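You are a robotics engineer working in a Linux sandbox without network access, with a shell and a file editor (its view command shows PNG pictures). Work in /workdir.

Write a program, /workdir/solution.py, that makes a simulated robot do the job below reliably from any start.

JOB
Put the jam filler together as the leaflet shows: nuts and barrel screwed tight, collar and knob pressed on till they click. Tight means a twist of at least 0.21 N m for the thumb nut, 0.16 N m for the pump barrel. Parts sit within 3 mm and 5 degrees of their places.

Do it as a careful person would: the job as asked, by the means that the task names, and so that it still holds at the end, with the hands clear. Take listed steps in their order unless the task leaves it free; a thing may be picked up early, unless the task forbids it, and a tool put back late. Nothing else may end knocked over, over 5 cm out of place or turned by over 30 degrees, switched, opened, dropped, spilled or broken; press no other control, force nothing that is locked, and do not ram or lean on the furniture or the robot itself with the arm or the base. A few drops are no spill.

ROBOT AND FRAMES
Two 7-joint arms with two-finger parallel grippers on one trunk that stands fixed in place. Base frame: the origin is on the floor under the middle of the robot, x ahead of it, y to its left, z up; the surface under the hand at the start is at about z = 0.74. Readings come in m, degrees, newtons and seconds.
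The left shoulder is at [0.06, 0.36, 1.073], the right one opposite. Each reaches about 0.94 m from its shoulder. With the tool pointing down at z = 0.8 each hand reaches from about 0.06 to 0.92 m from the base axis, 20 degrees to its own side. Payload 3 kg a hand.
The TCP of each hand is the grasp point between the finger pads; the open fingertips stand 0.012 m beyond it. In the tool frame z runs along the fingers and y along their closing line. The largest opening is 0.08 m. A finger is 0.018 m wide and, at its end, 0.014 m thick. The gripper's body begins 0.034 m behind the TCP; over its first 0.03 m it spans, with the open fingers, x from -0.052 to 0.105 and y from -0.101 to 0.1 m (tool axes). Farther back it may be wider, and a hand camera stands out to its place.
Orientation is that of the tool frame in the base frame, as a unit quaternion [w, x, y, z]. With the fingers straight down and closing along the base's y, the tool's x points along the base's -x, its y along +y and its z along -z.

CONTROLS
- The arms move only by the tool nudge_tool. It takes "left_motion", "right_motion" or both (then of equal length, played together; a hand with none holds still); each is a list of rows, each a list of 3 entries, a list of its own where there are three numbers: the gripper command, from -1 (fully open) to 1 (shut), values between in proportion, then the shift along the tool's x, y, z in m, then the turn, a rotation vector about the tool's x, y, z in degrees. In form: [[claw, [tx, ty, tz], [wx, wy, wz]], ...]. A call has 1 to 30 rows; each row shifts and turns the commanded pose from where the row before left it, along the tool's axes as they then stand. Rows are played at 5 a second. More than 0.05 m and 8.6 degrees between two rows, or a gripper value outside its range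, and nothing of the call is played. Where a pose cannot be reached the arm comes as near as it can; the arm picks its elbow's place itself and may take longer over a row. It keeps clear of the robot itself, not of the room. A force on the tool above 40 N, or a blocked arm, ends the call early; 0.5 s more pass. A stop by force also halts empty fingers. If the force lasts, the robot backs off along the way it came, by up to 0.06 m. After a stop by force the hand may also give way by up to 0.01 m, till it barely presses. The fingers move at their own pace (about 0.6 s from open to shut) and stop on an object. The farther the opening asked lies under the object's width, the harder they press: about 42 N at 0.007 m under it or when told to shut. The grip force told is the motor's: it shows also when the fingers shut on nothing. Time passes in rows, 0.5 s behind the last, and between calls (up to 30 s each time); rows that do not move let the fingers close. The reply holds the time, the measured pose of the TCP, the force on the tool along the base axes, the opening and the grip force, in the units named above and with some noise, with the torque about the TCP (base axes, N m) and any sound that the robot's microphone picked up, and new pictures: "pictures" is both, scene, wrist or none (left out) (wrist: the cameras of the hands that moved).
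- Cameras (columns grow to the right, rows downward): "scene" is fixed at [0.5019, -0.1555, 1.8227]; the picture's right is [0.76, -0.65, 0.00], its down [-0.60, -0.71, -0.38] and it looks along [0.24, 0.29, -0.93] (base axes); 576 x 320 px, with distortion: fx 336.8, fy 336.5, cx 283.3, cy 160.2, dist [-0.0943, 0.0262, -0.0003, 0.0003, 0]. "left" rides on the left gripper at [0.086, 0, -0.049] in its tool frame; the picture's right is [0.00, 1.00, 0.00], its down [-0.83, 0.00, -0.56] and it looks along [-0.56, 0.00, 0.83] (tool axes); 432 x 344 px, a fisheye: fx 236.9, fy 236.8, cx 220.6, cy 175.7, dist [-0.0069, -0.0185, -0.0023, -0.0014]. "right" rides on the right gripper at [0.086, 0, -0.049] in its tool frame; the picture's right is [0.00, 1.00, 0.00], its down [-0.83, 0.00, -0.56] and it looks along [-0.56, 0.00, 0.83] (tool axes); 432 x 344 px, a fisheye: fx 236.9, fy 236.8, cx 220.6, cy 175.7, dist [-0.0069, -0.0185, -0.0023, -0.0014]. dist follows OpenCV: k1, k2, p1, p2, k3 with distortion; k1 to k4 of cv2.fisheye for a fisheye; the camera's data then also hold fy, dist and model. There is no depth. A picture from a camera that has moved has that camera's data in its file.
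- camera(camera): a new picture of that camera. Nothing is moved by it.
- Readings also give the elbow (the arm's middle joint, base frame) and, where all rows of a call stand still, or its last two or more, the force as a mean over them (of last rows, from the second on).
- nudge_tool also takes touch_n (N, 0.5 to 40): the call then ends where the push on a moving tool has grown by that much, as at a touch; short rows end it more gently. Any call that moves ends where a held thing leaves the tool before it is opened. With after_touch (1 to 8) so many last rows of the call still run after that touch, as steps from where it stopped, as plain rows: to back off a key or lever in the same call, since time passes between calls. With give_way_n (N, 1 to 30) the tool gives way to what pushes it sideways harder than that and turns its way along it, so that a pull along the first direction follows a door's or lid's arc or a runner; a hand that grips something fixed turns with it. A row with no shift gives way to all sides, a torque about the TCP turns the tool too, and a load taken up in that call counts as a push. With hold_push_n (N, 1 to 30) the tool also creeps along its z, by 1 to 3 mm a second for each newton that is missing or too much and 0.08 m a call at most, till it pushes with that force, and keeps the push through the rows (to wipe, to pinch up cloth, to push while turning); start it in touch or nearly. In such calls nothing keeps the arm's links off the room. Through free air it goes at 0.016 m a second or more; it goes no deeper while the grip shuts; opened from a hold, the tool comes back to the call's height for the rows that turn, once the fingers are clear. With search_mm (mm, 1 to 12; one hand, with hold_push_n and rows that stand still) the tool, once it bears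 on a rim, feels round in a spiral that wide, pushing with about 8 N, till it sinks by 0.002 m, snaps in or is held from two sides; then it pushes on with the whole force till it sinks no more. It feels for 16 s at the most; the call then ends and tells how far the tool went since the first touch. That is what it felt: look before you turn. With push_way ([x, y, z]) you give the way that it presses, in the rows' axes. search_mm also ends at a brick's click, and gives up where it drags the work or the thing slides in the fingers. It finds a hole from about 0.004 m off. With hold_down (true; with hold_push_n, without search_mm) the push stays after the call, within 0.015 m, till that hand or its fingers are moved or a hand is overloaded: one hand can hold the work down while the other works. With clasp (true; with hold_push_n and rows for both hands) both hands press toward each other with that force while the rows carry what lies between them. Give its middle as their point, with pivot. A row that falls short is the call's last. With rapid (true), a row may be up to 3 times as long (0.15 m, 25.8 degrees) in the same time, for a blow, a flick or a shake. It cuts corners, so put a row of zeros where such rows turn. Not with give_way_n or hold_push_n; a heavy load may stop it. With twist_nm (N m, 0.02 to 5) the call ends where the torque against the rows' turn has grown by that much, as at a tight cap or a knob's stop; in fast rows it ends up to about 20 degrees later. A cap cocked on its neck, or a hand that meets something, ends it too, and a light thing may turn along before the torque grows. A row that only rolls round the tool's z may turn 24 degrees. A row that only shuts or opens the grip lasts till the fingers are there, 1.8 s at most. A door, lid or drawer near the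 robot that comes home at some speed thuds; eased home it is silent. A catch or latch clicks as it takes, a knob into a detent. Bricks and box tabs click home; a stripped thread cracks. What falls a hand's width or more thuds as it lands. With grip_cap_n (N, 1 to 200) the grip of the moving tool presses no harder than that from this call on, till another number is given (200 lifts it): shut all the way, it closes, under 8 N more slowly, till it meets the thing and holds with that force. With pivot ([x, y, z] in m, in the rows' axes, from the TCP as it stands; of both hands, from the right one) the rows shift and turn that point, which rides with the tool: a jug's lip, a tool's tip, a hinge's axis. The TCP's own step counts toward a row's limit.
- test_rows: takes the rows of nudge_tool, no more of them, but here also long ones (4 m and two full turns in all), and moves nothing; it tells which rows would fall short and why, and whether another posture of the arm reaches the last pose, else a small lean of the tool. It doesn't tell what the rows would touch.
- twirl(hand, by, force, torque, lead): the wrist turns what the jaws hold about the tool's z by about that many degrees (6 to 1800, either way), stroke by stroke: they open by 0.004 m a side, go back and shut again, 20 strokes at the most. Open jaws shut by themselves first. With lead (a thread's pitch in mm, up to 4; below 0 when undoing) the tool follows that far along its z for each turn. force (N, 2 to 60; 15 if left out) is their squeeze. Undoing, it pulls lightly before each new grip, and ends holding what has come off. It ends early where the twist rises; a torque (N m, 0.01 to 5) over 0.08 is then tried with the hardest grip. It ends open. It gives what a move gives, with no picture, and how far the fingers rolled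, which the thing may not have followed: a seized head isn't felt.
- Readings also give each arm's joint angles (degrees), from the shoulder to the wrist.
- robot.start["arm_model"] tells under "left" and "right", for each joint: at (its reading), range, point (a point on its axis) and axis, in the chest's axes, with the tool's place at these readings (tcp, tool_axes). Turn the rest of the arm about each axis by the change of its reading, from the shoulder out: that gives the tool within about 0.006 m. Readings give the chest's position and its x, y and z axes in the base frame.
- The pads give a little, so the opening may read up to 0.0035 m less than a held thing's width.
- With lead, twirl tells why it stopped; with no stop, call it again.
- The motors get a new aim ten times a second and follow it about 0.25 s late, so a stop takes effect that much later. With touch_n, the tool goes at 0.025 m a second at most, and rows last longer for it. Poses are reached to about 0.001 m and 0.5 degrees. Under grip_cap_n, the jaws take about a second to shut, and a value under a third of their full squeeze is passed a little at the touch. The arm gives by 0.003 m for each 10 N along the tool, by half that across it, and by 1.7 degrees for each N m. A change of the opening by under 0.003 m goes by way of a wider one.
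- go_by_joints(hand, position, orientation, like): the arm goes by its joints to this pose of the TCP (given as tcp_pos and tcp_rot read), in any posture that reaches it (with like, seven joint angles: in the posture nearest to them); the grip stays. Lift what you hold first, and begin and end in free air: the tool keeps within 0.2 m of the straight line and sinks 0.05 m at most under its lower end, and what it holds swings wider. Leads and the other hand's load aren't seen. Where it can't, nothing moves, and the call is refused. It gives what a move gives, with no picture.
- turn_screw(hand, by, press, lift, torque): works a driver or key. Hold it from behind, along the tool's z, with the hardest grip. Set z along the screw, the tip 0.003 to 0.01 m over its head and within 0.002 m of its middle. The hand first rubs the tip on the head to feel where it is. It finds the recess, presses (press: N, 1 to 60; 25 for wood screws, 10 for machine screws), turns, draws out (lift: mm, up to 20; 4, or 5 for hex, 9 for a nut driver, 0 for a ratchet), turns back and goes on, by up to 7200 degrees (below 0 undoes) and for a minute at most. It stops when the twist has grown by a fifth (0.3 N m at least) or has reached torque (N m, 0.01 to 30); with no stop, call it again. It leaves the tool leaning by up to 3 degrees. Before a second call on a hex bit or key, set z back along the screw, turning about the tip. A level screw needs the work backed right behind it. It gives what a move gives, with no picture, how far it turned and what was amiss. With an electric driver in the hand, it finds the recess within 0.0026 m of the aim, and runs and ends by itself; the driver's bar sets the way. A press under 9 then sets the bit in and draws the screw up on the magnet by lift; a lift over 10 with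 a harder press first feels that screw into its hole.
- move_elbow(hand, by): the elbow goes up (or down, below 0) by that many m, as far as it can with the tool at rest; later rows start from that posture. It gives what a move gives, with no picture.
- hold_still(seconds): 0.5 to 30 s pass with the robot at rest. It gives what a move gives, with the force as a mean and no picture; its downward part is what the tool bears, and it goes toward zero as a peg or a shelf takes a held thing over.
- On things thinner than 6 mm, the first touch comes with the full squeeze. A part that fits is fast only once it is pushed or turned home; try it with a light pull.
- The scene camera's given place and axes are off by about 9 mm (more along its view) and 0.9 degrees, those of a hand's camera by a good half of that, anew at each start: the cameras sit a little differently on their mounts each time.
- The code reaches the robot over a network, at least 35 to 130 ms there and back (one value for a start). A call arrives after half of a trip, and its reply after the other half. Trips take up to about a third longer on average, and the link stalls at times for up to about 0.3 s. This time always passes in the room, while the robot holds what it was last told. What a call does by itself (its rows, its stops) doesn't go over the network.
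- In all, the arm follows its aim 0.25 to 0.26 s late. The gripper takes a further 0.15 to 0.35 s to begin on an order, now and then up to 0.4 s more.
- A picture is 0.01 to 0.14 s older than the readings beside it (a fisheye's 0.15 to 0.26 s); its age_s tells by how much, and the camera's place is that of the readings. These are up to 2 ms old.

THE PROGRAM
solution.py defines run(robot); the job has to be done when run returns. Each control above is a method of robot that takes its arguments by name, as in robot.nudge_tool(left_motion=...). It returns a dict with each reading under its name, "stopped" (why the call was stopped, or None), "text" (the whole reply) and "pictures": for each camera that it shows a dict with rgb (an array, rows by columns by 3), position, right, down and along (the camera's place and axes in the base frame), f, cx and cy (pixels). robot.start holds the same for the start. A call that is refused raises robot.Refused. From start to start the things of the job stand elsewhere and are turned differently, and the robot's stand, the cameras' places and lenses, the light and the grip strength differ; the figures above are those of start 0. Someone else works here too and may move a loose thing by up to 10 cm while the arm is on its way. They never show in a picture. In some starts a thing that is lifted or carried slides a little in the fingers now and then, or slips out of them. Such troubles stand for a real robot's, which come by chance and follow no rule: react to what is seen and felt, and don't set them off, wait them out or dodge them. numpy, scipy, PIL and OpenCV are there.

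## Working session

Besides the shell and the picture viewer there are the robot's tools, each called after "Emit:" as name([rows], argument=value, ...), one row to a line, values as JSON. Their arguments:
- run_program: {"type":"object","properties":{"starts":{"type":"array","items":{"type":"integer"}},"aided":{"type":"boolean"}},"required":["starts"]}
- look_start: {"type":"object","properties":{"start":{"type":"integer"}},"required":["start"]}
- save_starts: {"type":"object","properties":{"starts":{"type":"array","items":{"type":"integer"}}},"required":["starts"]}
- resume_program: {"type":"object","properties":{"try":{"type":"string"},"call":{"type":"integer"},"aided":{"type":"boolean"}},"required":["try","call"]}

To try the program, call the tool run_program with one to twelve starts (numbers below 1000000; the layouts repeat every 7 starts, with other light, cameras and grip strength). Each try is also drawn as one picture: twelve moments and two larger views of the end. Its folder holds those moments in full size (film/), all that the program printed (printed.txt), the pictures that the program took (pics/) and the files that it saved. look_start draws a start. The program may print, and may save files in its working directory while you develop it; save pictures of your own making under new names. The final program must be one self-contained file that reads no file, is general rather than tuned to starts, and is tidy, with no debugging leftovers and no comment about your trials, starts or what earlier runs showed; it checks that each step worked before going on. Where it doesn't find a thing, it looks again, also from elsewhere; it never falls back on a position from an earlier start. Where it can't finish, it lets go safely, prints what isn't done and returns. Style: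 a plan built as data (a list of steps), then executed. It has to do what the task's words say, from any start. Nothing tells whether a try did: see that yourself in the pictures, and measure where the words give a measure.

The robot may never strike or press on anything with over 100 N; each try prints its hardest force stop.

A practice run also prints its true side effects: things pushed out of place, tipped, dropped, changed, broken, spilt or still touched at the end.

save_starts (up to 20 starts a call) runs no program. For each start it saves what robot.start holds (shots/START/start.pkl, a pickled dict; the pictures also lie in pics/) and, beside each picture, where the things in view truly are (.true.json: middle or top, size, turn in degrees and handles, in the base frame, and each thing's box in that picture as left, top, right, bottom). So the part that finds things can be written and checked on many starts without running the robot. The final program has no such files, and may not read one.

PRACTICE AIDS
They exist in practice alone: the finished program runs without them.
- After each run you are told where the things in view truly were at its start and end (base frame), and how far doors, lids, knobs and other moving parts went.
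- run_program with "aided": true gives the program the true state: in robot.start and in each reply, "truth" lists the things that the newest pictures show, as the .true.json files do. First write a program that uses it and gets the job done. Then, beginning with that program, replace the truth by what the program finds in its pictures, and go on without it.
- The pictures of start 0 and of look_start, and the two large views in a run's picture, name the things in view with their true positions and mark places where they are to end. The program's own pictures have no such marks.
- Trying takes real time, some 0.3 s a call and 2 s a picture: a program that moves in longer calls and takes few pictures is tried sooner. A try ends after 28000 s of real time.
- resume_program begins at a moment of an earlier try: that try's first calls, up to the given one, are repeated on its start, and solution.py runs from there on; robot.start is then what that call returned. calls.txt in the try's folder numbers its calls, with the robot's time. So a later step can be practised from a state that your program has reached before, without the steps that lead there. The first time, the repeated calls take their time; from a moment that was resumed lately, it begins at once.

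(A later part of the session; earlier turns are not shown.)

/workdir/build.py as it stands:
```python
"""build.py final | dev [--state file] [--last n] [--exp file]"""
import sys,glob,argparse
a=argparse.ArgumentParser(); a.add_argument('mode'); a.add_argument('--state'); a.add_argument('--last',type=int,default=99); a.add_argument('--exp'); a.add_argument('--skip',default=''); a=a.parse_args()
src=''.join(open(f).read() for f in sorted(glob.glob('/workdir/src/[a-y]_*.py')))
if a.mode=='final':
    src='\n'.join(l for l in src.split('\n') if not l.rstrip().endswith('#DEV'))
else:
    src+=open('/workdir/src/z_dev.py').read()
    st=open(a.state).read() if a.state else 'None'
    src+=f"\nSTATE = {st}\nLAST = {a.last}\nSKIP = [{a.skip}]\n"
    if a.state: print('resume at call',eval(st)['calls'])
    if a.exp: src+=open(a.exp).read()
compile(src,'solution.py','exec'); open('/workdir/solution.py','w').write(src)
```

```bash
cd /workdir; echo -----; cat sim.py; echo -----; cat sim2.py; echo ----; cat o10.py; echo ---; cat lg; cat ed.py
```

```text
-----
"""planning without physics or vision: python3 sim.py first last [v]"""
import os; os.environ['OMP_NUM_THREADS']=os.environ['OPENBLAS_NUM_THREADS']='1'
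import off
from off import *
G=off.__dict__
LOG=[]
def trace(*a): LOG.append(' '.join(str(round(x,1) if isinstance(x,float) else x) for x in a))
G['trace']=trace; G['tell']=lambda *a:None; G['DEV']={}
def play(self,poses,**o):
    for p in poses:
        if self.slack(p)<-0.001: trace('REACH',self.side,self.slack(p)*1e3); break
    self.pose=poses[-1]; self.stopped=None; self.yaw=self.yaw_for(self.pose)
    if 'touch_n' in o: self.heard.append('snap')
class Pic: number=0
Arm.play=play; Arm.call=lambda self,c,**k:setattr(self,'stopped','torque asked' if c=='twirl' else None); Arm.look=lambda s:Pic()
def grip(self,o): self.opening=o or self.next_width
Arm.grip=grip
def shut_on(arm,thing,g): arm.opening=g.width*MM
Worker.shut_on=staticmethod(shut_on)
_seize=Worker.seize
def seize(self,arm,thing,g,hold):
    arm.opening=g.opening*MM; _seize(self,arm,thing,g,hold)
Worker.seize=seize
def deliver(self,arm,tool):
    self.travel(arm, arm.within_reach(shifted(tool, 0.03 * UP), 3 * MM)); arm.move(arm.within_reach(tool, MM), 0.012); return Pic(),Pic()
Worker.deliver=deliver
Scene.confirm=lambda *a:True; Scene.find=lambda *a:True
def insp(w,seat,short,pictures):
    next(seat_views(w,seat)) if not pictures else 0
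    seat.fill(w.scene,short)
G['inspect']=insp
def feel(self,pose,force,step=0):
    if force==4 and step==4*MM: self.play([pose]); return False
    self.play([pose],touch_n=1); return True
Arm.feel=feel
def layout(i):
    L={}; nuts=[]
    for t in truths(i):
        k=KIND.get(t['name'])
        if k in('base','board','block','lid','cage','collar','knob'): L[k]=(*t['centre'][:2],t['yaw'])
        if k=='nut' and all(length(np.subtract(t['centre'][:2],n[:2]))>0.01 for n in nuts): nuts.append((*t['centre'][:2],0))
    L.setdefault('board',(0.798,-0.126,-87))
    nuts.sort(); L['right nut'],L['left nut']=nuts[:2]
    return L
LAY=[layout(i) for i in range(7)]
def world(seed):
    rng=np.random.default_rng(seed); W=Worker(FakeRobot(seed%7)); sc=W.scene; sc.front=0.545
    for n in LOOSE:
        t=sc[n]; A=np.array([l[n] for l in LAY]); lo,hi=A.min(0),A.max(0); pad=(hi-lo)*0.15
        for _ in range(500):
            x,y,yaw=LAY[seed][n] if seed<7 else rng.uniform(lo-pad,hi+pad)
            pose=rested(t.shape,np.array([x,y,TABLE]),yaw)
            if seed<7 or (clearance(t.shape,pose,sc.cloud())>0.012 and sc.vacant(t,pose) and apply(pose,t.shape.corners)[:,0].min()>0.56): break
        t.pose=pose
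    for n,h in RACK.items(): sc[n].pose=sc['board'].pose@h
    return W
def play_plan(W,lo=2,hi=99):
    for n,step in enumerate(PLAN):
        if n<lo or n>hi: continue
        try: step.carry_out(W)
        except Setback as e: trace('SETBACK',step.title,e); return False
    return True
if __name__=='__main__':
  for seed in range(int(sys.argv[1]),int(sys.argv[2])+1):
    LOG.clear(); t0=time.time(); W=world(seed); ok=play_plan(W)
    print(seed,ok,round(time.time()-t0),'; '.join(l.replace('choose ','') for l in LOG if len(sys.argv)>3 and not l.startswith(('felt','tow')) or l.startswith(('SETB','REACH','stop','aside'))),flush=True)
-----
"""recovery planning for tumbled parts: python3 sim2.py regex [n] [v]"""
from sim import *
import re, traceback
from multiprocessing import Pool
def prepared(seed,upto):
    W=world(seed); sc=W.scene; sc['base'].pose=work_place(sc)
    for t in sc.small():
        if clearance(t.shape,t.pose,sweep(sc['base'].shape,[sc['base'].pose]))<0.012: t.pose=W.places(t,ground(t.middle),0)[0]
    for n,st in enumerate(PLAN[:upto]):
        if st.seat: st.seat.fill(sc,0); sc[st.seat.part].finished=True
    if upto>8 and not sc['hopper'].fitted: sc['hopper'].pose=rested(sc['hopper'].shape,np.array([0.64,-0.25,TABLE]))
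    for a in W.arms: a.pose=a.rest
    return W
def one(a):
    n,tilt,seed=a; rng=np.random.default_rng(seed*100+n); st=PLAN[n]; W=prepared(seed%7,n); sc=W.scene; t=sc[st.seat.part]
    src=ground(t.middle); dst=ground(st.seat.pose(sc)[:3,3])
    for _ in range(300):
        spot=src+(dst-src)*rng.uniform(0,0.6)+np.r_[rng.normal(0,0.04,2),0]
        pose=rested(t.shape,spot,rng.uniform(0,360),tilt)
        for z in (0,0.006,0.012):
            p=shifted(pose,z*UP); ok=min([clearance(o.shape,o.pose,apply(p,t.shape.skin)) for o in sc.known(t)]+[clearance(t.shape,p,sc.cloud(t))])>-0.0005
            if ok: break
        if ok and spot[0]>0.57: break
    t.pose=p; LOG.clear(); t0=time.time()
    try: st.carry_out(W); r='ok'
    except Setback as e: r=f'FAIL {e}'
    except Exception: r='CRASH '+traceback.format_exc()[-700:]
    return f"{t.name} {tilt} s{seed} at {(t.last_pose if 0 else p)[:3,3].round(3)} {time.time()-t0:.0f}s {r} | "+'; '.join(l.replace('choose ','').replace(t.name+' ','') for l in LOG if l.startswith(('stop','turn','aside','REACH')+(('choose','meet') if len(sys.argv)>3 else ())))
if __name__=='__main__':
    N=int(sys.argv[2]) if len(sys.argv)>2 else 2
    jobs=[(n,tilt,s+3*n) for n,st in enumerate(PLAN) if st.seat for tilt in RESTS[st.seat.part.split()[-1]] for s in range(N) if re.search(sys.argv[1],f'{st.seat.part} {tilt}$')]
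    for r in Pool(2).imap(one,jobs): print(r,flush=True)
----
from sim2 import *
def put(W,name,spot,yaw,tilt,z=0):
    t=W.scene[name]; t.pose=shifted(rested(t.shape,np.array([*spot,TABLE]),yaw,tilt),z*UP); return t
def lst(W,t,pose,ign=()):
    g=GRIPS[t.kind]
    return [(k[0].side[0],g.index(k[1]),k[1].pitches[k[2]//len(k[1].asides)],round(float(v[0]))) for k,v in W.ways(t,pose,g,ign).items()]
if __name__=='__main__':
    W=prepared(5,4); t=put(W,'left nut',(0.764,0.457),0,180)
    print(lst(W,t,t.pose))
    W=prepared(5,11); t=put(W,'knob',(0.675,-0.059),0,180)
    print(lst(W,t,t.pose))
    g=GRIPS['knob']; spot=W.places(t,np.array([0.645,-0.1,TABLE]),0)[0]
    offers={k:v for k,v in W.ways(t,spot,g).items()}; print(lst(W,t,spot))
    picks=W.ways(t,t.pose,g)
    for key,(e,tool) in list(picks.items())[:30]:
        given=inverse(t.pose)@tool; giver=key[0]; width=key[1].width
        leaving=[drawn_back(given,by) for by in (0,0.015,0.03,0.06)]
        cloud=np.vstack([sweep(HAND,leaving,2),sweep(fingers(round(width)),[given],1),sweep(fingers(round(width)+12),leaving,1)])
        out=[]
        for (arm,grip,index),spin in product(offers,(0,90)):
            if arm is giver or grip.pitches[index] not in (0,20,-20): continue
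            taken=frame(axes=turn(UP*(bearing(given[:3,1])+spin)))@list(grip.holds())[index]
            coming=[drawn_back(taken,by) for by in (0,0.015,0.03,0.06)]
            tips=min(clearance(fingers(round(grip.width)),taken,cloud),*[clearance(fingers(grip.opening),tool,cloud) for tool in coming])
            body=min(clearance(HAND,tool,cloud) for tool in coming)
            out.append((grip.pitches[index],spin,round(tips*1e3),round(body*1e3),round(float(W.meeting(giver,given,taken)[0]),1)))
        print(giver.side,key[1].pitches[key[2]],out)
---
#!/bin/bash
# lg run start [from-regex] : brief log ; V=1 for all calls, G=regex to keep
f=$(ls -d /workdir/runs/$(printf %03d $((10#$1)))_start$2)/log.txt
if [ -n "$3" ]; then cmd="sed -n /$3/,\$p"; else cmd=cat; fi
if [ -n "$V" ]; then $cmd $f | grep -v ' found '; else $cmd $f | grep -v ' found \|MARK\|confirm.*q 0.[89]\|confirm.*q 1.0' | awk '!/ #[0-9]+ / || /stopped|sound|click|twirl|search|hold_push|thud|hold_still|twist/'; fi | sed "s/stopped in row \([0-9]*\) ([a-z]* hand): the force on the tool changed by as much as was asked.*/TOUCH\1/; s/ lean \[0\. 0\.\]//; s/'push_way[^]]*\], //; s/, 'push_way[^]]*\]//; s/hold_push_n/hp/; s/the [a-z]* tool went since the first touch/went/; s/stopped in row [0-9]* ([a-z]* hand): it sank and bears again, or is held from two sides/SANK/; s/; the commanded pose is now[^;.]*//; s/the twist at the wrist rose to the torque asked for/TWIST/; s/, array([^)]*))/)/; s/\(\.[0-9][0-9]\)[0-9][0-9][0-9][0-9]*/\1/g; s/'//g; s/  */ /g" | grep -E "${G:-.}" | cut -c1-${W:-220}
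def sub(f,*pairs):
    p=f'/workdir/src/{f}' ; import glob; p=glob.glob(p+'*')[0]; s=open(p).read()
    for a,b in zip(pairs[::2],pairs[1::2]):
        assert s.count(a)==1,(f,s.count(a),a[:70]); s=s.replace(a,b)
    open(p,'w').write(s)
def between(f,a,b,new):
    import glob; p=glob.glob(f'/workdir/src/{f}*')[0]; s=open(p).read()
    assert s.count(a)==1,(f,s.count(a),a); i=s.index(a); j=len(s) if b is None else s.index(b,i+1)
    open(p,'w').write(s[:i]+new+s[j:])
```

```bash
cd /workdir && (time python3 sim.py 0 3 > tmp/s0.txt 2>&1 & python3 sim.py 4 6 > tmp/s1.txt 2>&1; wait); cat tmp/s0.txt tmp/s1.txt | cut -c1-400
```

```text
0 True 34 aside right nut [0.647 0.26  0.74 ] [0.605  0.3424 0.74  ]; aside collar [0.611 0.09  0.74 ] [ 0.595  -0.0476  0.74  ]; aside lid [0.679 0.439 0.74 ] [0.6199 0.5424 0.74  ]; aside hopper [ 0.8492 -0.2303  0.746 ] [ 0.618  -0.2576  0.74  ]; aside hopper [ 0.618  -0.2576  0.74  ] [ 0.618  -0.1756  0.74  ]
1 True 22 aside cage [0.775 0.49  0.74 ] [0.775  0.5942 0.74  ]; aside hopper [ 0.8416 -0.1938  0.746 ] [ 0.618  -0.2858  0.74  ]
2 True 24 aside right nut [0.658 0.296 0.74 ] [0.615  0.3474 0.74  ]; aside hopper [ 0.8628 -0.1967  0.746 ] [ 0.628  -0.2126  0.74  ]
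3 True 24 aside left nut [0.827 0.455 0.74 ] [0.725  0.5594 0.74  ]; aside right nut [0.823 0.393 0.74 ] [0.725  0.3694 0.74  ]; aside hopper [ 0.8428 -0.1647  0.746 ] [ 0.618  -0.2506  0.74  ]
4 True 26 aside hopper [ 0.8756 -0.2318  0.746 ] [ 0.638  -0.2338  0.74  ]
5 True 24 aside right nut [0.691 0.272 0.74 ] [0.595  0.3225 0.74  ]; aside collar [0.648 0.027 0.74 ] [ 0.685  -0.0375  0.74  ]; aside left nut [0.804 0.485 0.74 ] [0.725  0.5025 0.74  ]; aside hopper [ 0.8469 -0.2159  0.746 ] [ 0.688  -0.3175  0.74  ]
6 True 25 aside left nut [0.783 0.364 0.74 ] [0.745  0.3585 0.74  ]; aside right nut [0.781 0.441 0.74 ] [0.695  0.5485 0.74  ]; aside hopper [ 0.8489 -0.2375  0.746 ] [ 0.718  -0.3415  0.74  ]
real	1m45.548s
user	1m44.311s
sys	0m0.238s
```

View /workdir/start0/pics/000_scene.png

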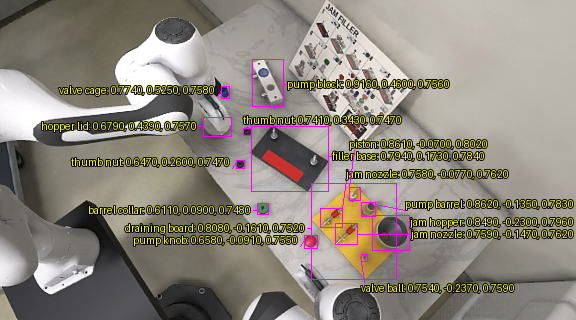

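```bash
cd /workdir && python3 build.py dev && cp -r src tmp/src_024 && sed -i 's/Pool(2)/Pool(int(os.environ.get("P",2)))/' sim2.py && (P=1 nice -n 19 python3 sim2.py 'left n|barrel|piston|knob|collar|cage|ball|hopper|lid' 2 > tmp/sim2_a.txt 2>&1 &)
```

```text
(no output)
```

Emit:
run_program(starts=[38,39,40,41,42,43,44,45,46,47,48,49], aided=true)

```text
start 38: the program ran to its end; ended at 1321 s after 514 calls; force stops 0; side effects: none; picture: runs/024_start38/film.png
truly, at the start (base frame, m): filler base middle [0.787, 0.187, 0.784], turned -109.0 degrees; pump block middle [0.915, 0.453, 0.756], turned -98.0 degrees; jam nozzle middle [0.758, -0.008, 0.762], turned -91.0 degrees; jam nozzle middle [0.757, -0.078, 0.762], turned -91.0 degrees; valve cage middle [0.799, 0.534, 0.758], turned -86.0 degrees; valve ball middle [0.748, -0.168, 0.759], turned -91.0 degrees; jam hopper middle [0.843, -0.164, 0.796], turned -91.0 degrees; hopper lid middle [0.665, 0.46, 0.757], turned -116.0 degrees; piston middle [0.861, -0.005, 0.802], turned -91.0 degrees; thumb nut middle [0.823, 0.393, 0.747], turned -109.0 degrees; thumb nut middle [0.827, 0.455, 0.747], turned -76.0 degrees; pump barrel middle [0.86, -0.07, 0.783], turned -91.0 degrees; barrel collar middle [0.588, -0.003, 0.748], turned -99.0 degrees; pump knob middle [0.619, -0.108, 0.755], turned -101.0 degrees; draining board middle [0.804, -0.094, 0.752], turned -91.0 degrees
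truly, at the end (base frame, m): filler base middle [0.689, 0.187, 0.784], turned -70.0 degrees; pump block middle [0.704, 0.193, 0.796], turned -69.0 degrees; jam nozzle middle [0.631, 0.213, 0.794], turned -69.0 degrees; jam nozzle middle [0.663, 0.129, 0.794], turned -70.0 degrees; valve cage middle [0.7, 0.229, 0.812], turned -76.0 degrees; valve ball middle [0.748, -0.168, 0.759], turned -91.0 degrees; jam hopper middle [0.648, -0.289, 0.779], turned -85.0 degrees; hopper lid middle [0.665, 0.46, 0.757], turned -116.0 degrees; piston middle [0.725, 0.162, 0.85], turned -86.0 degrees; thumb nut middle [0.684, 0.273, 0.819], turned -160.0 degrees; thumb nut middle [0.741, 0.119, 0.819], turned -98.0 degrees; pump barrel middle [0.726, 0.162, 0.832], turned -90.0 degrees; barrel collar middle [0.726, 0.162, 0.869], turned -85.0 degrees; pump knob middle [0.725, 0.162, 0.91], turned -73.0 degrees
valve ball into the cage: the hopper is not where it was
valve ball into the cage: the fingers met something on their way to the hopper
valve ball into the cage: the fingers met something on their way to the hopper
valve ball into the cage: the fingers met something on their way to the hopper
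valve ball into the cage: the fingers met something on their way to the hopper
valve ball into the cage: the hopper is not where it was
not done: valve ball into the cage; hopper over the cage; lid onto the hopper; look the filler over
step 13 time 1320.7 pics 104 real 2705

start 39: the program ran to its end; ended at 1282 s after 506 calls; force stops 0; side effects: none; picture: runs/024_start39/film.png
truly, at the start (base frame, m): filler base middle [0.77, 0.162, 0.784], turned -68.0 degrees; pump block middle [0.844, 0.432, 0.756], turned -96.0 degrees; jam nozzle middle [0.78, -0.081, 0.762], turned -87.0 degrees; jam nozzle middle [0.783, -0.151, 0.762], turned -87.0 degrees; valve cage middle [0.766, 0.481, 0.758], turned -81.0 degrees; valve ball middle [0.78, -0.241, 0.759], turned -87.0 degrees; jam hopper middle [0.875, -0.232, 0.796], turned -87.0 degrees; hopper lid middle [0.672, 0.455, 0.757], turned -98.0 degrees; piston middle [0.882, -0.071, 0.802], turned -87.0 degrees; thumb nut middle [0.752, 0.335, 0.747], turned -84.0 degrees; thumb nut middle [0.642, 0.338, 0.747], turned -87.0 degrees; pump barrel middle [0.885, -0.136, 0.783], turned -87.0 degrees; barrel collar middle [0.658, -0.038, 0.748], turned -110.0 degrees; pump knob middle [0.648, -0.114, 0.755], turned -119.0 degrees
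truly, at the end (base frame, m): filler base middle [0.677, 0.175, 0.784], turned -74.0 degrees; pump block middle [0.692, 0.18, 0.796], turned -74.0 degrees; jam nozzle middle [0.62, 0.205, 0.794], turned -73.0 degrees; jam nozzle middle [0.645, 0.12, 0.794], turned -74.0 degrees; jam hopper middle [0.691, 0.217, 0.862], turned -56.0 degrees; hopper lid middle [0.692, 0.216, 0.921], turned -118.0 degrees; piston middle [0.711, 0.148, 0.85], turned -75.0 degrees; thumb nut middle [0.678, 0.261, 0.819], turned -117.0 degrees; thumb nut middle [0.724, 0.104, 0.819], turned -100.0 degrees; pump barrel middle [0.711, 0.148, 0.832], turned -92.0 degrees; barrel collar middle [0.711, 0.148, 0.869], turned -89.0 degrees; pump knob middle [0.711, 0.148, 0.91], turned -66.0 degrees
the jam filler is put together
step 16 time 1281.5 pics 107 real 2694

start 40: the program ran to its end; ended at 1473 s after 584 calls; force stops 0; side effects: none; picture: runs/024_start40/film.png
truly, at the start (base frame, m): filler base middle [0.832, 0.165, 0.784], turned -93.0 degrees; pump block middle [0.916, 0.458, 0.756], turned -89.0 degrees; jam nozzle middle [0.824, -0.04, 0.762], turned -112.0 degrees; jam nozzle middle [0.798, -0.104, 0.762], turned -112.0 degrees; valve cage middle [0.647, 0.508, 0.758], turned -123.0 degrees; valve ball middle [0.757, -0.185, 0.759], turned -112.0 degrees; jam hopper middle [0.847, -0.216, 0.796], turned -112.0 degrees; hopper lid middle [0.663, 0.402, 0.757], turned -98.0 degrees; piston middle [0.921, -0.074, 0.802], turned -112.0 degrees; thumb nut middle [0.691, 0.272, 0.747], turned -70.0 degrees; thumb nut middle [0.804, 0.485, 0.747], turned -97.0 degrees; pump barrel middle [0.897, -0.134, 0.783], turned -112.0 degrees; barrel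 collar middle [0.648, 0.027, 0.748], turned -77.0 degrees; pump knob middle [0.625, -0.101, 0.755], turned -114.0 degrees; draining board middle [0.836, -0.136, 0.752], turned -112.0 degrees
truly, at the end (base frame, m): filler base middle [0.681, 0.167, 0.784], turned -65.0 degrees; pump block middle [0.695, 0.175, 0.796], turned -65.0 degrees; jam nozzle middle [0.62, 0.189, 0.794], turned -65.0 degrees; jam nozzle middle [0.658, 0.108, 0.794], turned -65.0 degrees; jam hopper middle [0.688, 0.211, 0.862], turned -105.0 degrees; hopper lid middle [0.689, 0.21, 0.921], turned -122.0 degrees; piston middle [0.718, 0.146, 0.85], turned -83.0 degrees; thumb nut middle [0.739, 0.104, 0.819], turned -107.0 degrees; thumb nut middle [0.668, 0.252, 0.819], turned -130.0 degrees; pump barrel middle [0.718, 0.146, 0.832], turned -99.0 degrees; barrel collar middle [0.718, 0.146, 0.869], turned -65.0 degrees; pump knob middle [0.718, 0.146, 0.91], turned -97.0 degrees
draw the base within reach: the right nut is not where it was
the jam filler is put together
step 16 time 1473.3 pics 125 real 3092

start 41: the program ran to its end; ended at 1386 s after 567 calls; force stops 0; side effects: none; picture: runs/024_start41/film.png
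truly, at the start (base frame, m): filler base middle [0.761, 0.171, 0.784], turned -66.0 degrees; pump block middle [0.861, 0.43, 0.756], turned -91.0 degrees; jam nozzle middle [0.841, -0.059, 0.762], turned -117.0 degrees; jam nozzle middle [0.809, -0.122, 0.762], turned -117.0 degrees; valve cage middle [0.772, 0.516, 0.758], turned -57.0 degrees; valve ball middle [0.762, -0.199, 0.759], turned -117.0 degrees; jam hopper middle [0.85, -0.237, 0.796], turned -117.0 degrees; hopper lid middle [0.664, 0.432, 0.757], turned -59.0 degrees; piston middle [0.935, -0.101, 0.802], turned -117.0 degrees; thumb nut middle [0.783, 0.364, 0.747], turned -122.0 degrees; thumb nut middle [0.781, 0.441, 0.747], turned -85.0 degrees; pump barrel middle [0.906, -0.159, 0.783], turned -117.0 degrees; barrel collar middle [0.609, 0.0, 0.748], turned -83.0 degrees; pump knob middle [0.622, -0.141, 0.755], turned -71.0 degrees
truly, at the end (base frame, m): filler base middle [0.675, 0.174, 0.784], turned -74.0 degrees; pump block middle [0.691, 0.179, 0.796], turned -74.0 degrees; jam nozzle middle [0.62, 0.206, 0.794], turned -75.0 degrees; jam nozzle middle [0.644, 0.119, 0.794], turned -74.0 degrees; jam hopper middle [0.69, 0.216, 0.862], turned -77.0 degrees; hopper lid middle [0.69, 0.216, 0.921], turned -83.0 degrees; piston middle [0.71, 0.148, 0.85], turned -104.0 degrees; thumb nut middle [0.677, 0.26, 0.819], turned 175.0 degrees; thumb nut middle [0.721, 0.102, 0.819], turned -130.0 degrees; pump barrel middle [0.71, 0.147, 0.832], turned -93.0 degrees; barrel collar middle [0.71, 0.147, 0.869], turned -50.0 degrees; pump knob middle [0.71, 0.148, 0.91], turned -46.0 degrees
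hopper over the cage: the hopper does not go in
the jam filler is put together
step 16 time 1386.3 pics 117 real 2934

start 42: the program ran to its end; ended at 1407 s after 587 calls; force stops 0; side effects: none; picture: runs/024_start42/film.png
truly, at the start (base frame, m): filler base middle [0.794, 0.173, 0.784], turned -75.0 degrees; pump block middle [0.916, 0.46, 0.756], turned -106.0 degrees; jam nozzle middle [0.758, -0.077, 0.762], turned -89.0 degrees; jam nozzle middle [0.759, -0.147, 0.762], turned -89.0 degrees; valve cage middle [0.774, 0.525, 0.758], turned -105.0 degrees; valve ball middle [0.754, -0.237, 0.759], turned -89.0 degrees; jam hopper middle [0.849, -0.23, 0.796], turned -89.0 degrees; hopper lid middle [0.679, 0.439, 0.757], turned -79.0 degrees; piston middle [0.861, -0.07, 0.802], turned -89.0 degrees; thumb nut middle [0.647, 0.26, 0.747], turned -58.0 degrees; thumb nut middle [0.741, 0.343, 0.747], turned -86.0 degrees; pump barrel middle [0.862, -0.135, 0.783], turned -89.0 degrees; barrel collar middle [0.611, 0.09, 0.748], turned -74.0 degrees; pump knob middle [0.658, -0.091, 0.755], turned -86.0 degrees; draining board middle [0.808, -0.161, 0.752], turned -89.0 degrees
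truly, at the end (base frame, m): filler base middle [0.683, 0.17, 0.784], turned -68.0 degrees; pump block middle [0.696, 0.177, 0.796], turned -68.0 degrees; jam nozzle middle [0.622, 0.194, 0.794], turned -67.0 degrees; jam nozzle middle [0.656, 0.112, 0.794], turned -68.0 degrees; jam hopper middle [0.692, 0.213, 0.862], turned -98.0 degrees; hopper lid middle [0.693, 0.214, 0.921], turned -94.0 degrees; piston middle [0.718, 0.147, 0.85], turned -66.0 degrees; thumb nut middle [0.737, 0.103, 0.819], turned -75.0 degrees; thumb nut middle [0.675, 0.255, 0.819], turned -140.0 degrees; pump barrel middle [0.718, 0.147, 0.832], turned -76.0 degrees; barrel collar middle [0.718, 0.147, 0.869], turned -76.0 degrees; pump knob middle [0.718, 0.147, 0.91], turned -71.0 degrees
the jam filler is put together
step 16 time 1407.3 pics 119 real 2934

start 43: the program ran to its end; ended at 1749 s after 554 calls; force stops 0; side effects: none; picture: runs/024_start43/film.png
truly, at the start (base frame, m): filler base middle [0.757, 0.166, 0.784], turned -62.0 degrees; pump block middle [0.87, 0.479, 0.756], turned -108.0 degrees; jam nozzle middle [0.747, -0.043, 0.762], turned -87.0 degrees; jam nozzle middle [0.75, -0.113, 0.762], turned -87.0 degrees; valve cage middle [0.775, 0.49, 0.758], turned -79.0 degrees; valve ball middle [0.747, -0.203, 0.759], turned -87.0 degrees; jam hopper middle [0.842, -0.194, 0.796], turned -87.0 degrees; hopper lid middle [0.672, 0.452, 0.757], turned -77.0 degrees; piston middle [0.85, -0.033, 0.802], turned -87.0 degrees; thumb nut middle [0.7, 0.338, 0.747], turned -94.0 degrees; thumb nut middle [0.877, 0.343, 0.747], turned -88.0 degrees; pump barrel middle [0.853, -0.098, 0.783], turned -87.0 degrees; barrel collar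 middle [0.586, 0.006, 0.748], turned -89.0 degrees; pump knob middle [0.64, -0.087, 0.755], turned -95.0 degrees; draining board middle [0.799, -0.126, 0.752], turned -87.0 degrees
truly, at the end (base frame, m): filler base middle [0.692, 0.162, 0.784], turned -70.0 degrees; pump block middle [0.706, 0.168, 0.796], turned -70.0 degrees; jam nozzle middle [0.633, 0.189, 0.794], turned -70.0 degrees; jam nozzle middle [0.664, 0.105, 0.794], turned -69.0 degrees; jam hopper middle [0.704, 0.205, 0.862], turned -101.0 degrees; hopper lid middle [0.704, 0.206, 0.921], turned -98.0 degrees; piston middle [0.727, 0.137, 0.85], turned -69.0 degrees; thumb nut middle [0.743, 0.094, 0.819], turned 173.0 degrees; thumb nut middle [0.688, 0.248, 0.819], turned -118.0 degrees; pump barrel middle [0.727, 0.138, 0.832], turned -74.0 degrees; barrel collar middle [0.727, 0.138, 0.869], turned -49.0 degrees; pump knob middle [0.727, 0.137, 0.91], turned -86.0 degrees
the jam filler is put together
step 16 time 1749.0 pics 111 real 3489

start 44: the program ran to its end; ended at 1450 s after 551 calls; force stops 0; side effects: none; picture: runs/024_start44/film.png
truly, at the start (base frame, m): filler base middle [0.812, 0.155, 0.784], turned -109.0 degrees; pump block middle [0.844, 0.427, 0.756], turned -86.0 degrees; jam nozzle middle [0.778, -0.04, 0.762], turned -91.0 degrees; jam nozzle middle [0.776, -0.11, 0.762], turned -91.0 degrees; valve cage middle [0.765, 0.549, 0.758], turned -114.0 degrees; valve ball middle [0.767, -0.199, 0.759], turned -91.0 degrees; jam hopper middle [0.862, -0.196, 0.796], turned -91.0 degrees; hopper lid middle [0.662, 0.45, 0.757], turned -80.0 degrees; piston middle [0.881, -0.037, 0.802], turned -91.0 degrees; thumb nut middle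 [0.658, 0.296, 0.747], turned -105.0 degrees; thumb nut middle [0.761, 0.354, 0.747], turned -88.0 degrees; pump barrel middle [0.879, -0.102, 0.783], turned -91.0 degrees; barrel collar middle [0.604, 0.034, 0.748], turned -82.0 degrees; pump knob middle [0.671, -0.103, 0.755], turned -75.0 degrees; draining board middle [0.824, -0.126, 0.752], turned -91.0 degrees
truly, at the end (base frame, m): filler base middle [0.673, 0.167, 0.784], turned -66.0 degrees; pump block middle [0.688, 0.174, 0.796], turned -67.0 degrees; jam nozzle middle [0.613, 0.191, 0.794], turned -67.0 degrees; jam nozzle middle [0.649, 0.107, 0.794], turned -66.0 degrees; jam hopper middle [0.682, 0.211, 0.862], turned 13.0 degrees; hopper lid middle [0.683, 0.211, 0.921], turned -94.0 degrees; piston middle [0.71, 0.145, 0.85], turned -81.0 degrees; thumb nut middle [0.729, 0.102, 0.819], turned -147.0 degrees; thumb nut middle [0.663, 0.253, 0.819], turned -124.0 degrees; pump barrel middle [0.71, 0.144, 0.832], turned -74.0 degrees; barrel collar middle [0.71, 0.144, 0.869], turned -31.0 degrees; pump knob middle [0.71, 0.145, 0.91], turned 3.0 degrees
block onto the studs: the left hand did not arrive (stopped in row 8 (left hand): the held thing left the tool; the commanded pose is now the measured one)
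the jam filler is put together
step 16 time 1450.0 pics 116 real 3001

start 45: the program ran to its end; ended at 1451 s after 562 calls; force stops 0; side effects: none; picture: runs/024_start45/film.png
truly, at the start (base frame, m): filler base middle [0.787, 0.187, 0.784], turned -109.0 degrees; pump block middle [0.915, 0.453, 0.756], turned -98.0 degrees; jam nozzle middle [0.758, -0.008, 0.762], turned -91.0 degrees; jam nozzle middle [0.757, -0.078, 0.762], turned -91.0 degrees; valve cage middle [0.799, 0.534, 0.758], turned -86.0 degrees; valve ball middle [0.748, -0.168, 0.759], turned -91.0 degrees; jam hopper middle [0.843, -0.164, 0.796], turned -91.0 degrees; hopper lid middle [0.665, 0.46, 0.757], turned -116.0 degrees; piston middle [0.861, -0.005, 0.802], turned -91.0 degrees; thumb nut middle [0.823, 0.393, 0.747], turned -109.0 degrees; thumb nut middle [0.827, 0.455, 0.747], turned -76.0 degrees; pump barrel middle [0.86, -0.07, 0.783], turned -91.0 degrees; barrel collar middle [0.588, -0.003, 0.748], turned -99.0 degrees; pump knob middle [0.619, -0.108, 0.755], turned -101.0 degrees; draining board middle [0.804, -0.094, 0.752], turned -91.0 degrees
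truly, at the end (base frame, m): filler base middle [0.688, 0.186, 0.784], turned -67.0 degrees; pump block middle [0.703, 0.192, 0.796], turned -67.0 degrees; jam nozzle middle [0.629, 0.209, 0.794], turned -67.0 degrees; jam nozzle middle [0.664, 0.127, 0.794], turned -67.0 degrees; jam hopper middle [0.698, 0.229, 0.862], turned -47.0 degrees; hopper lid middle [0.698, 0.229, 0.921], turned -130.0 degrees; piston middle [0.725, 0.163, 0.85], turned -83.0 degrees; thumb nut middle [0.742, 0.12, 0.819], turned -159.0 degrees; thumb nut middle [0.679, 0.271, 0.819], turned -81.0 degrees; pump barrel middle [0.725, 0.163, 0.832], turned -80.0 degrees; barrel collar middle [0.725, 0.163, 0.869], turned -73.0 degrees; pump knob middle [0.725, 0.163, 0.91], turned -88.0 degrees
right thumb nut screwed tight: the right nut is not where it was
the jam filler is put together
step 16 time 1451.3 pics 119 real 2973

start 46: the program ran to its end; ended at 1284 s after 528 calls; force stops 0; side effects: none; picture: runs/024_start46/film.png
truly, at the start (base frame, m): filler base middle [0.77, 0.162, 0.784], turned -68.0 degrees; pump block middle [0.844, 0.432, 0.756], turned -96.0 degrees; jam nozzle middle [0.78, -0.081, 0.762], turned -87.0 degrees; jam nozzle middle [0.783, -0.151, 0.762], turned -87.0 degrees; valve cage middle [0.766, 0.481, 0.758], turned -81.0 degrees; valve ball middle [0.78, -0.241, 0.759], turned -87.0 degrees; jam hopper middle [0.875, -0.232, 0.796], turned -87.0 degrees; hopper lid middle [0.672, 0.455, 0.757], turned -98.0 degrees; piston middle [0.882, -0.071, 0.802], turned -87.0 degrees; thumb nut middle [0.752, 0.335, 0.747], turned -84.0 degrees; thumb nut middle [0.642, 0.338, 0.747], turned -87.0 degrees; pump barrel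 middle [0.885, -0.136, 0.783], turned -87.0 degrees; barrel collar middle [0.658, -0.038, 0.748], turned -110.0 degrees; pump knob middle [0.648, -0.114, 0.755], turned -119.0 degrees; draining board middle [0.832, -0.164, 0.752], turned -87.0 degrees
truly, at the end (base frame, m): filler base middle [0.678, 0.173, 0.784], turned -74.0 degrees; pump block middle [0.694, 0.177, 0.796], turned -74.0 degrees; jam nozzle middle [0.622, 0.203, 0.794], turned -74.0 degrees; jam nozzle middle [0.647, 0.117, 0.794], turned -74.0 degrees; jam hopper middle [0.692, 0.215, 0.862], turned -71.0 degrees; hopper lid middle [0.692, 0.214, 0.921], turned -113.0 degrees; piston middle [0.712, 0.145, 0.85], turned -73.0 degrees; thumb nut middle [0.679, 0.258, 0.819], turned -121.0 degrees; thumb nut middle [0.725, 0.101, 0.819], turned -96.0 degrees; pump barrel middle [0.712, 0.145, 0.832], turned -82.0 degrees; barrel collar middle [0.712, 0.145, 0.869], turned -91.0 degrees; pump knob middle [0.712, 0.145, 0.91], turned -65.0 degrees
block onto the studs: the block has slipped out of the fingers
the jam filler is put together
step 16 time 1283.6 pics 109 real 2725

start 47: the program ran to its end; ended at 1383 s after 555 calls; force stops 0; side effects: none; picture: runs/024_start47/film.png
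truly, at the start (base frame, m): filler base middle [0.832, 0.165, 0.784], turned -93.0 degrees; pump block middle [0.916, 0.458, 0.756], turned -89.0 degrees; jam nozzle middle [0.824, -0.04, 0.762], turned -112.0 degrees; jam nozzle middle [0.798, -0.104, 0.762], turned -112.0 degrees; valve cage middle [0.647, 0.508, 0.758], turned -123.0 degrees; valve ball middle [0.757, -0.185, 0.759], turned -112.0 degrees; jam hopper middle [0.847, -0.216, 0.796], turned -112.0 degrees; hopper lid middle [0.663, 0.402, 0.757], turned -98.0 degrees; piston middle [0.921, -0.074, 0.802], turned -112.0 degrees; thumb nut middle [0.691, 0.272, 0.747], turned -70.0 degrees; thumb nut middle [0.804, 0.485, 0.747], turned -97.0 degrees; pump barrel middle [0.897, -0.134, 0.783], turned -112.0 degrees; barrel collar middle [0.648, 0.027, 0.748], turned -77.0 degrees; pump knob middle [0.625, -0.101, 0.755], turned -114.0 degrees; draining board middle [0.836, -0.136, 0.752], turned -112.0 degrees
truly, at the end (base frame, m): filler base middle [0.681, 0.17, 0.784], turned -67.0 degrees; pump block middle [0.695, 0.176, 0.796], turned -66.0 degrees; jam nozzle middle [0.621, 0.192, 0.794], turned -66.0 degrees; jam nozzle middle [0.657, 0.111, 0.794], turned -67.0 degrees; jam hopper middle [0.689, 0.214, 0.862], turned -109.0 degrees; hopper lid middle [0.69, 0.213, 0.921], turned -110.0 degrees; piston middle [0.718, 0.147, 0.85], turned -92.0 degrees; thumb nut middle [0.736, 0.105, 0.819], turned -98.0 degrees; thumb nut middle [0.671, 0.255, 0.819], turned -128.0 degrees; pump barrel middle [0.718, 0.147, 0.832], turned -84.0 degrees; barrel collar middle [0.718, 0.147, 0.869], turned -70.0 degrees; pump knob middle [0.718, 0.147, 0.91], turned -98.0 degrees
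the jam filler is put together
step 16 time 1383.4 pics 118 real 2962

start 48: the program ran to its end; ended at 1484 s after 527 calls; force stops 0; side effects: none; picture: runs/024_start48/film.png
truly, at the start (base frame, m): filler base middle [0.761, 0.171, 0.784], turned -66.0 degrees; pump block middle [0.861, 0.43, 0.756], turned -91.0 degrees; jam nozzle middle [0.841, -0.059, 0.762], turned -117.0 degrees; jam nozzle middle [0.809, -0.122, 0.762], turned -117.0 degrees; valve cage middle [0.772, 0.516, 0.758], turned -57.0 degrees; valve ball middle [0.762, -0.199, 0.759], turned -117.0 degrees; jam hopper middle [0.85, -0.237, 0.796], turned -117.0 degrees; hopper lid middle [0.664, 0.432, 0.757], turned -59.0 degrees; piston middle [0.935, -0.101, 0.802], turned -117.0 degrees; thumb nut middle [0.783, 0.364, 0.747], turned -122.0 degrees; thumb nut middle [0.781, 0.441, 0.747], turned -85.0 degrees; pump barrel middle [0.906, -0.159, 0.783], turned -117.0 degrees; barrel collar middle [0.609, 0.0, 0.748], turned -83.0 degrees; pump knob middle [0.622, -0.141, 0.755], turned -71.0 degrees; draining board middle [0.845, -0.157, 0.752], turned -117.0 degrees
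truly, at the end (base frame, m): filler base middle [0.672, 0.173, 0.784], turned -75.0 degrees; pump block middle [0.688, 0.177, 0.796], turned -75.0 degrees; jam nozzle middle [0.617, 0.205, 0.794], turned -75.0 degrees; jam nozzle middle [0.64, 0.117, 0.794], turned -75.0 degrees; jam hopper middle [0.688, 0.215, 0.862], turned -46.0 degrees; hopper lid middle [0.689, 0.215, 0.921], turned -82.0 degrees; piston middle [0.706, 0.145, 0.85], turned -90.0 degrees; thumb nut middle [0.675, 0.259, 0.819], turned -176.0 degrees; thumb nut middle [0.718, 0.1, 0.819], turned -145.0 degrees; pump barrel middle [0.706, 0.144, 0.832], turned -86.0 degrees; barrel collar middle [0.706, 0.144, 0.869], turned -51.0 degrees; pump knob middle [0.706, 0.145, 0.91], turned -49.0 degrees
the jam filler is put together
step 16 time 1483.7 pics 111 real 3021

start 49: the program ran to its end; ended at 1299 s after 463 calls; force stops 0; side effects: none; picture: runs/024_start49/film.png
truly, at the start (base frame, m): filler base middle [0.794, 0.173, 0.784], turned -75.0 degrees; pump block middle [0.916, 0.46, 0.756], turned -106.0 degrees; jam nozzle middle [0.758, -0.077, 0.762], turned -89.0 degrees; jam nozzle middle [0.759, -0.147, 0.762], turned -89.0 degrees; valve cage middle [0.774, 0.525, 0.758], turned -105.0 degrees; valve ball middle [0.754, -0.237, 0.759], turned -89.0 degrees; jam hopper middle [0.849, -0.23, 0.796], turned -89.0 degrees; hopper lid middle [0.679, 0.439, 0.757], turned -79.0 degrees; piston middle [0.861, -0.07, 0.802], turned -89.0 degrees; thumb nut middle [0.647, 0.26, 0.747], turned -58.0 degrees; thumb nut middle [0.741, 0.343, 0.747], turned -86.0 degrees; pump barrel middle [0.862, -0.135, 0.783], turned -89.0 degrees; barrel collar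 middle [0.611, 0.09, 0.748], turned -74.0 degrees; pump knob middle [0.658, -0.091, 0.755], turned -86.0 degrees; draining board middle [0.808, -0.161, 0.752], turned -89.0 degrees
truly, at the end (base frame, m): filler base middle [0.679, 0.165, 0.784], turned -70.0 degrees; pump block middle [0.693, 0.17, 0.796], turned -70.0 degrees; jam nozzle middle [0.62, 0.191, 0.794], turned -70.0 degrees; jam nozzle middle [0.651, 0.107, 0.794], turned -70.0 degrees; valve cage middle [0.774, 0.525, 0.758], turned -105.0 degrees; valve ball middle [0.753, -0.237, 0.759], turned -89.0 degrees; jam hopper middle [0.628, -0.318, 0.79], turned -88.0 degrees; hopper lid middle [0.641, 0.553, 0.757], turned -73.0 degrees; piston middle [0.714, 0.139, 0.85], turned -68.0 degrees; thumb nut middle [0.731, 0.097, 0.819], turned -78.0 degrees; thumb nut middle [0.674, 0.251, 0.819], turned -138.0 degrees; pump barrel middle [0.714, 0.139, 0.832], turned -83.0 degrees; barrel collar middle [0.611, 0.09, 0.748], turned -74.0 degrees; pump knob middle [0.658, -0.091, 0.755], turned -86.0 degrees
collar pressed onto the barrel: no hand can take the collar to its place
collar pressed onto the barrel: no hand can take the collar to its place
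collar pressed onto the barrel: no hand can take the collar to its place
collar pressed onto the barrel: no hand can take the collar to its place
collar pressed onto the barrel: no hand can take the collar to its place
collar pressed onto the barrel: no hand can take the collar to its place
leaving: there is no clear way for the hand
not done: collar pressed onto the barrel; knob pressed onto the rod; valve cage into the blue ring; valve ball into the cage; hopper over the cage; lid onto the hopper; look the filler over
step 10 time 1298.8 pics 92 real 2717
```

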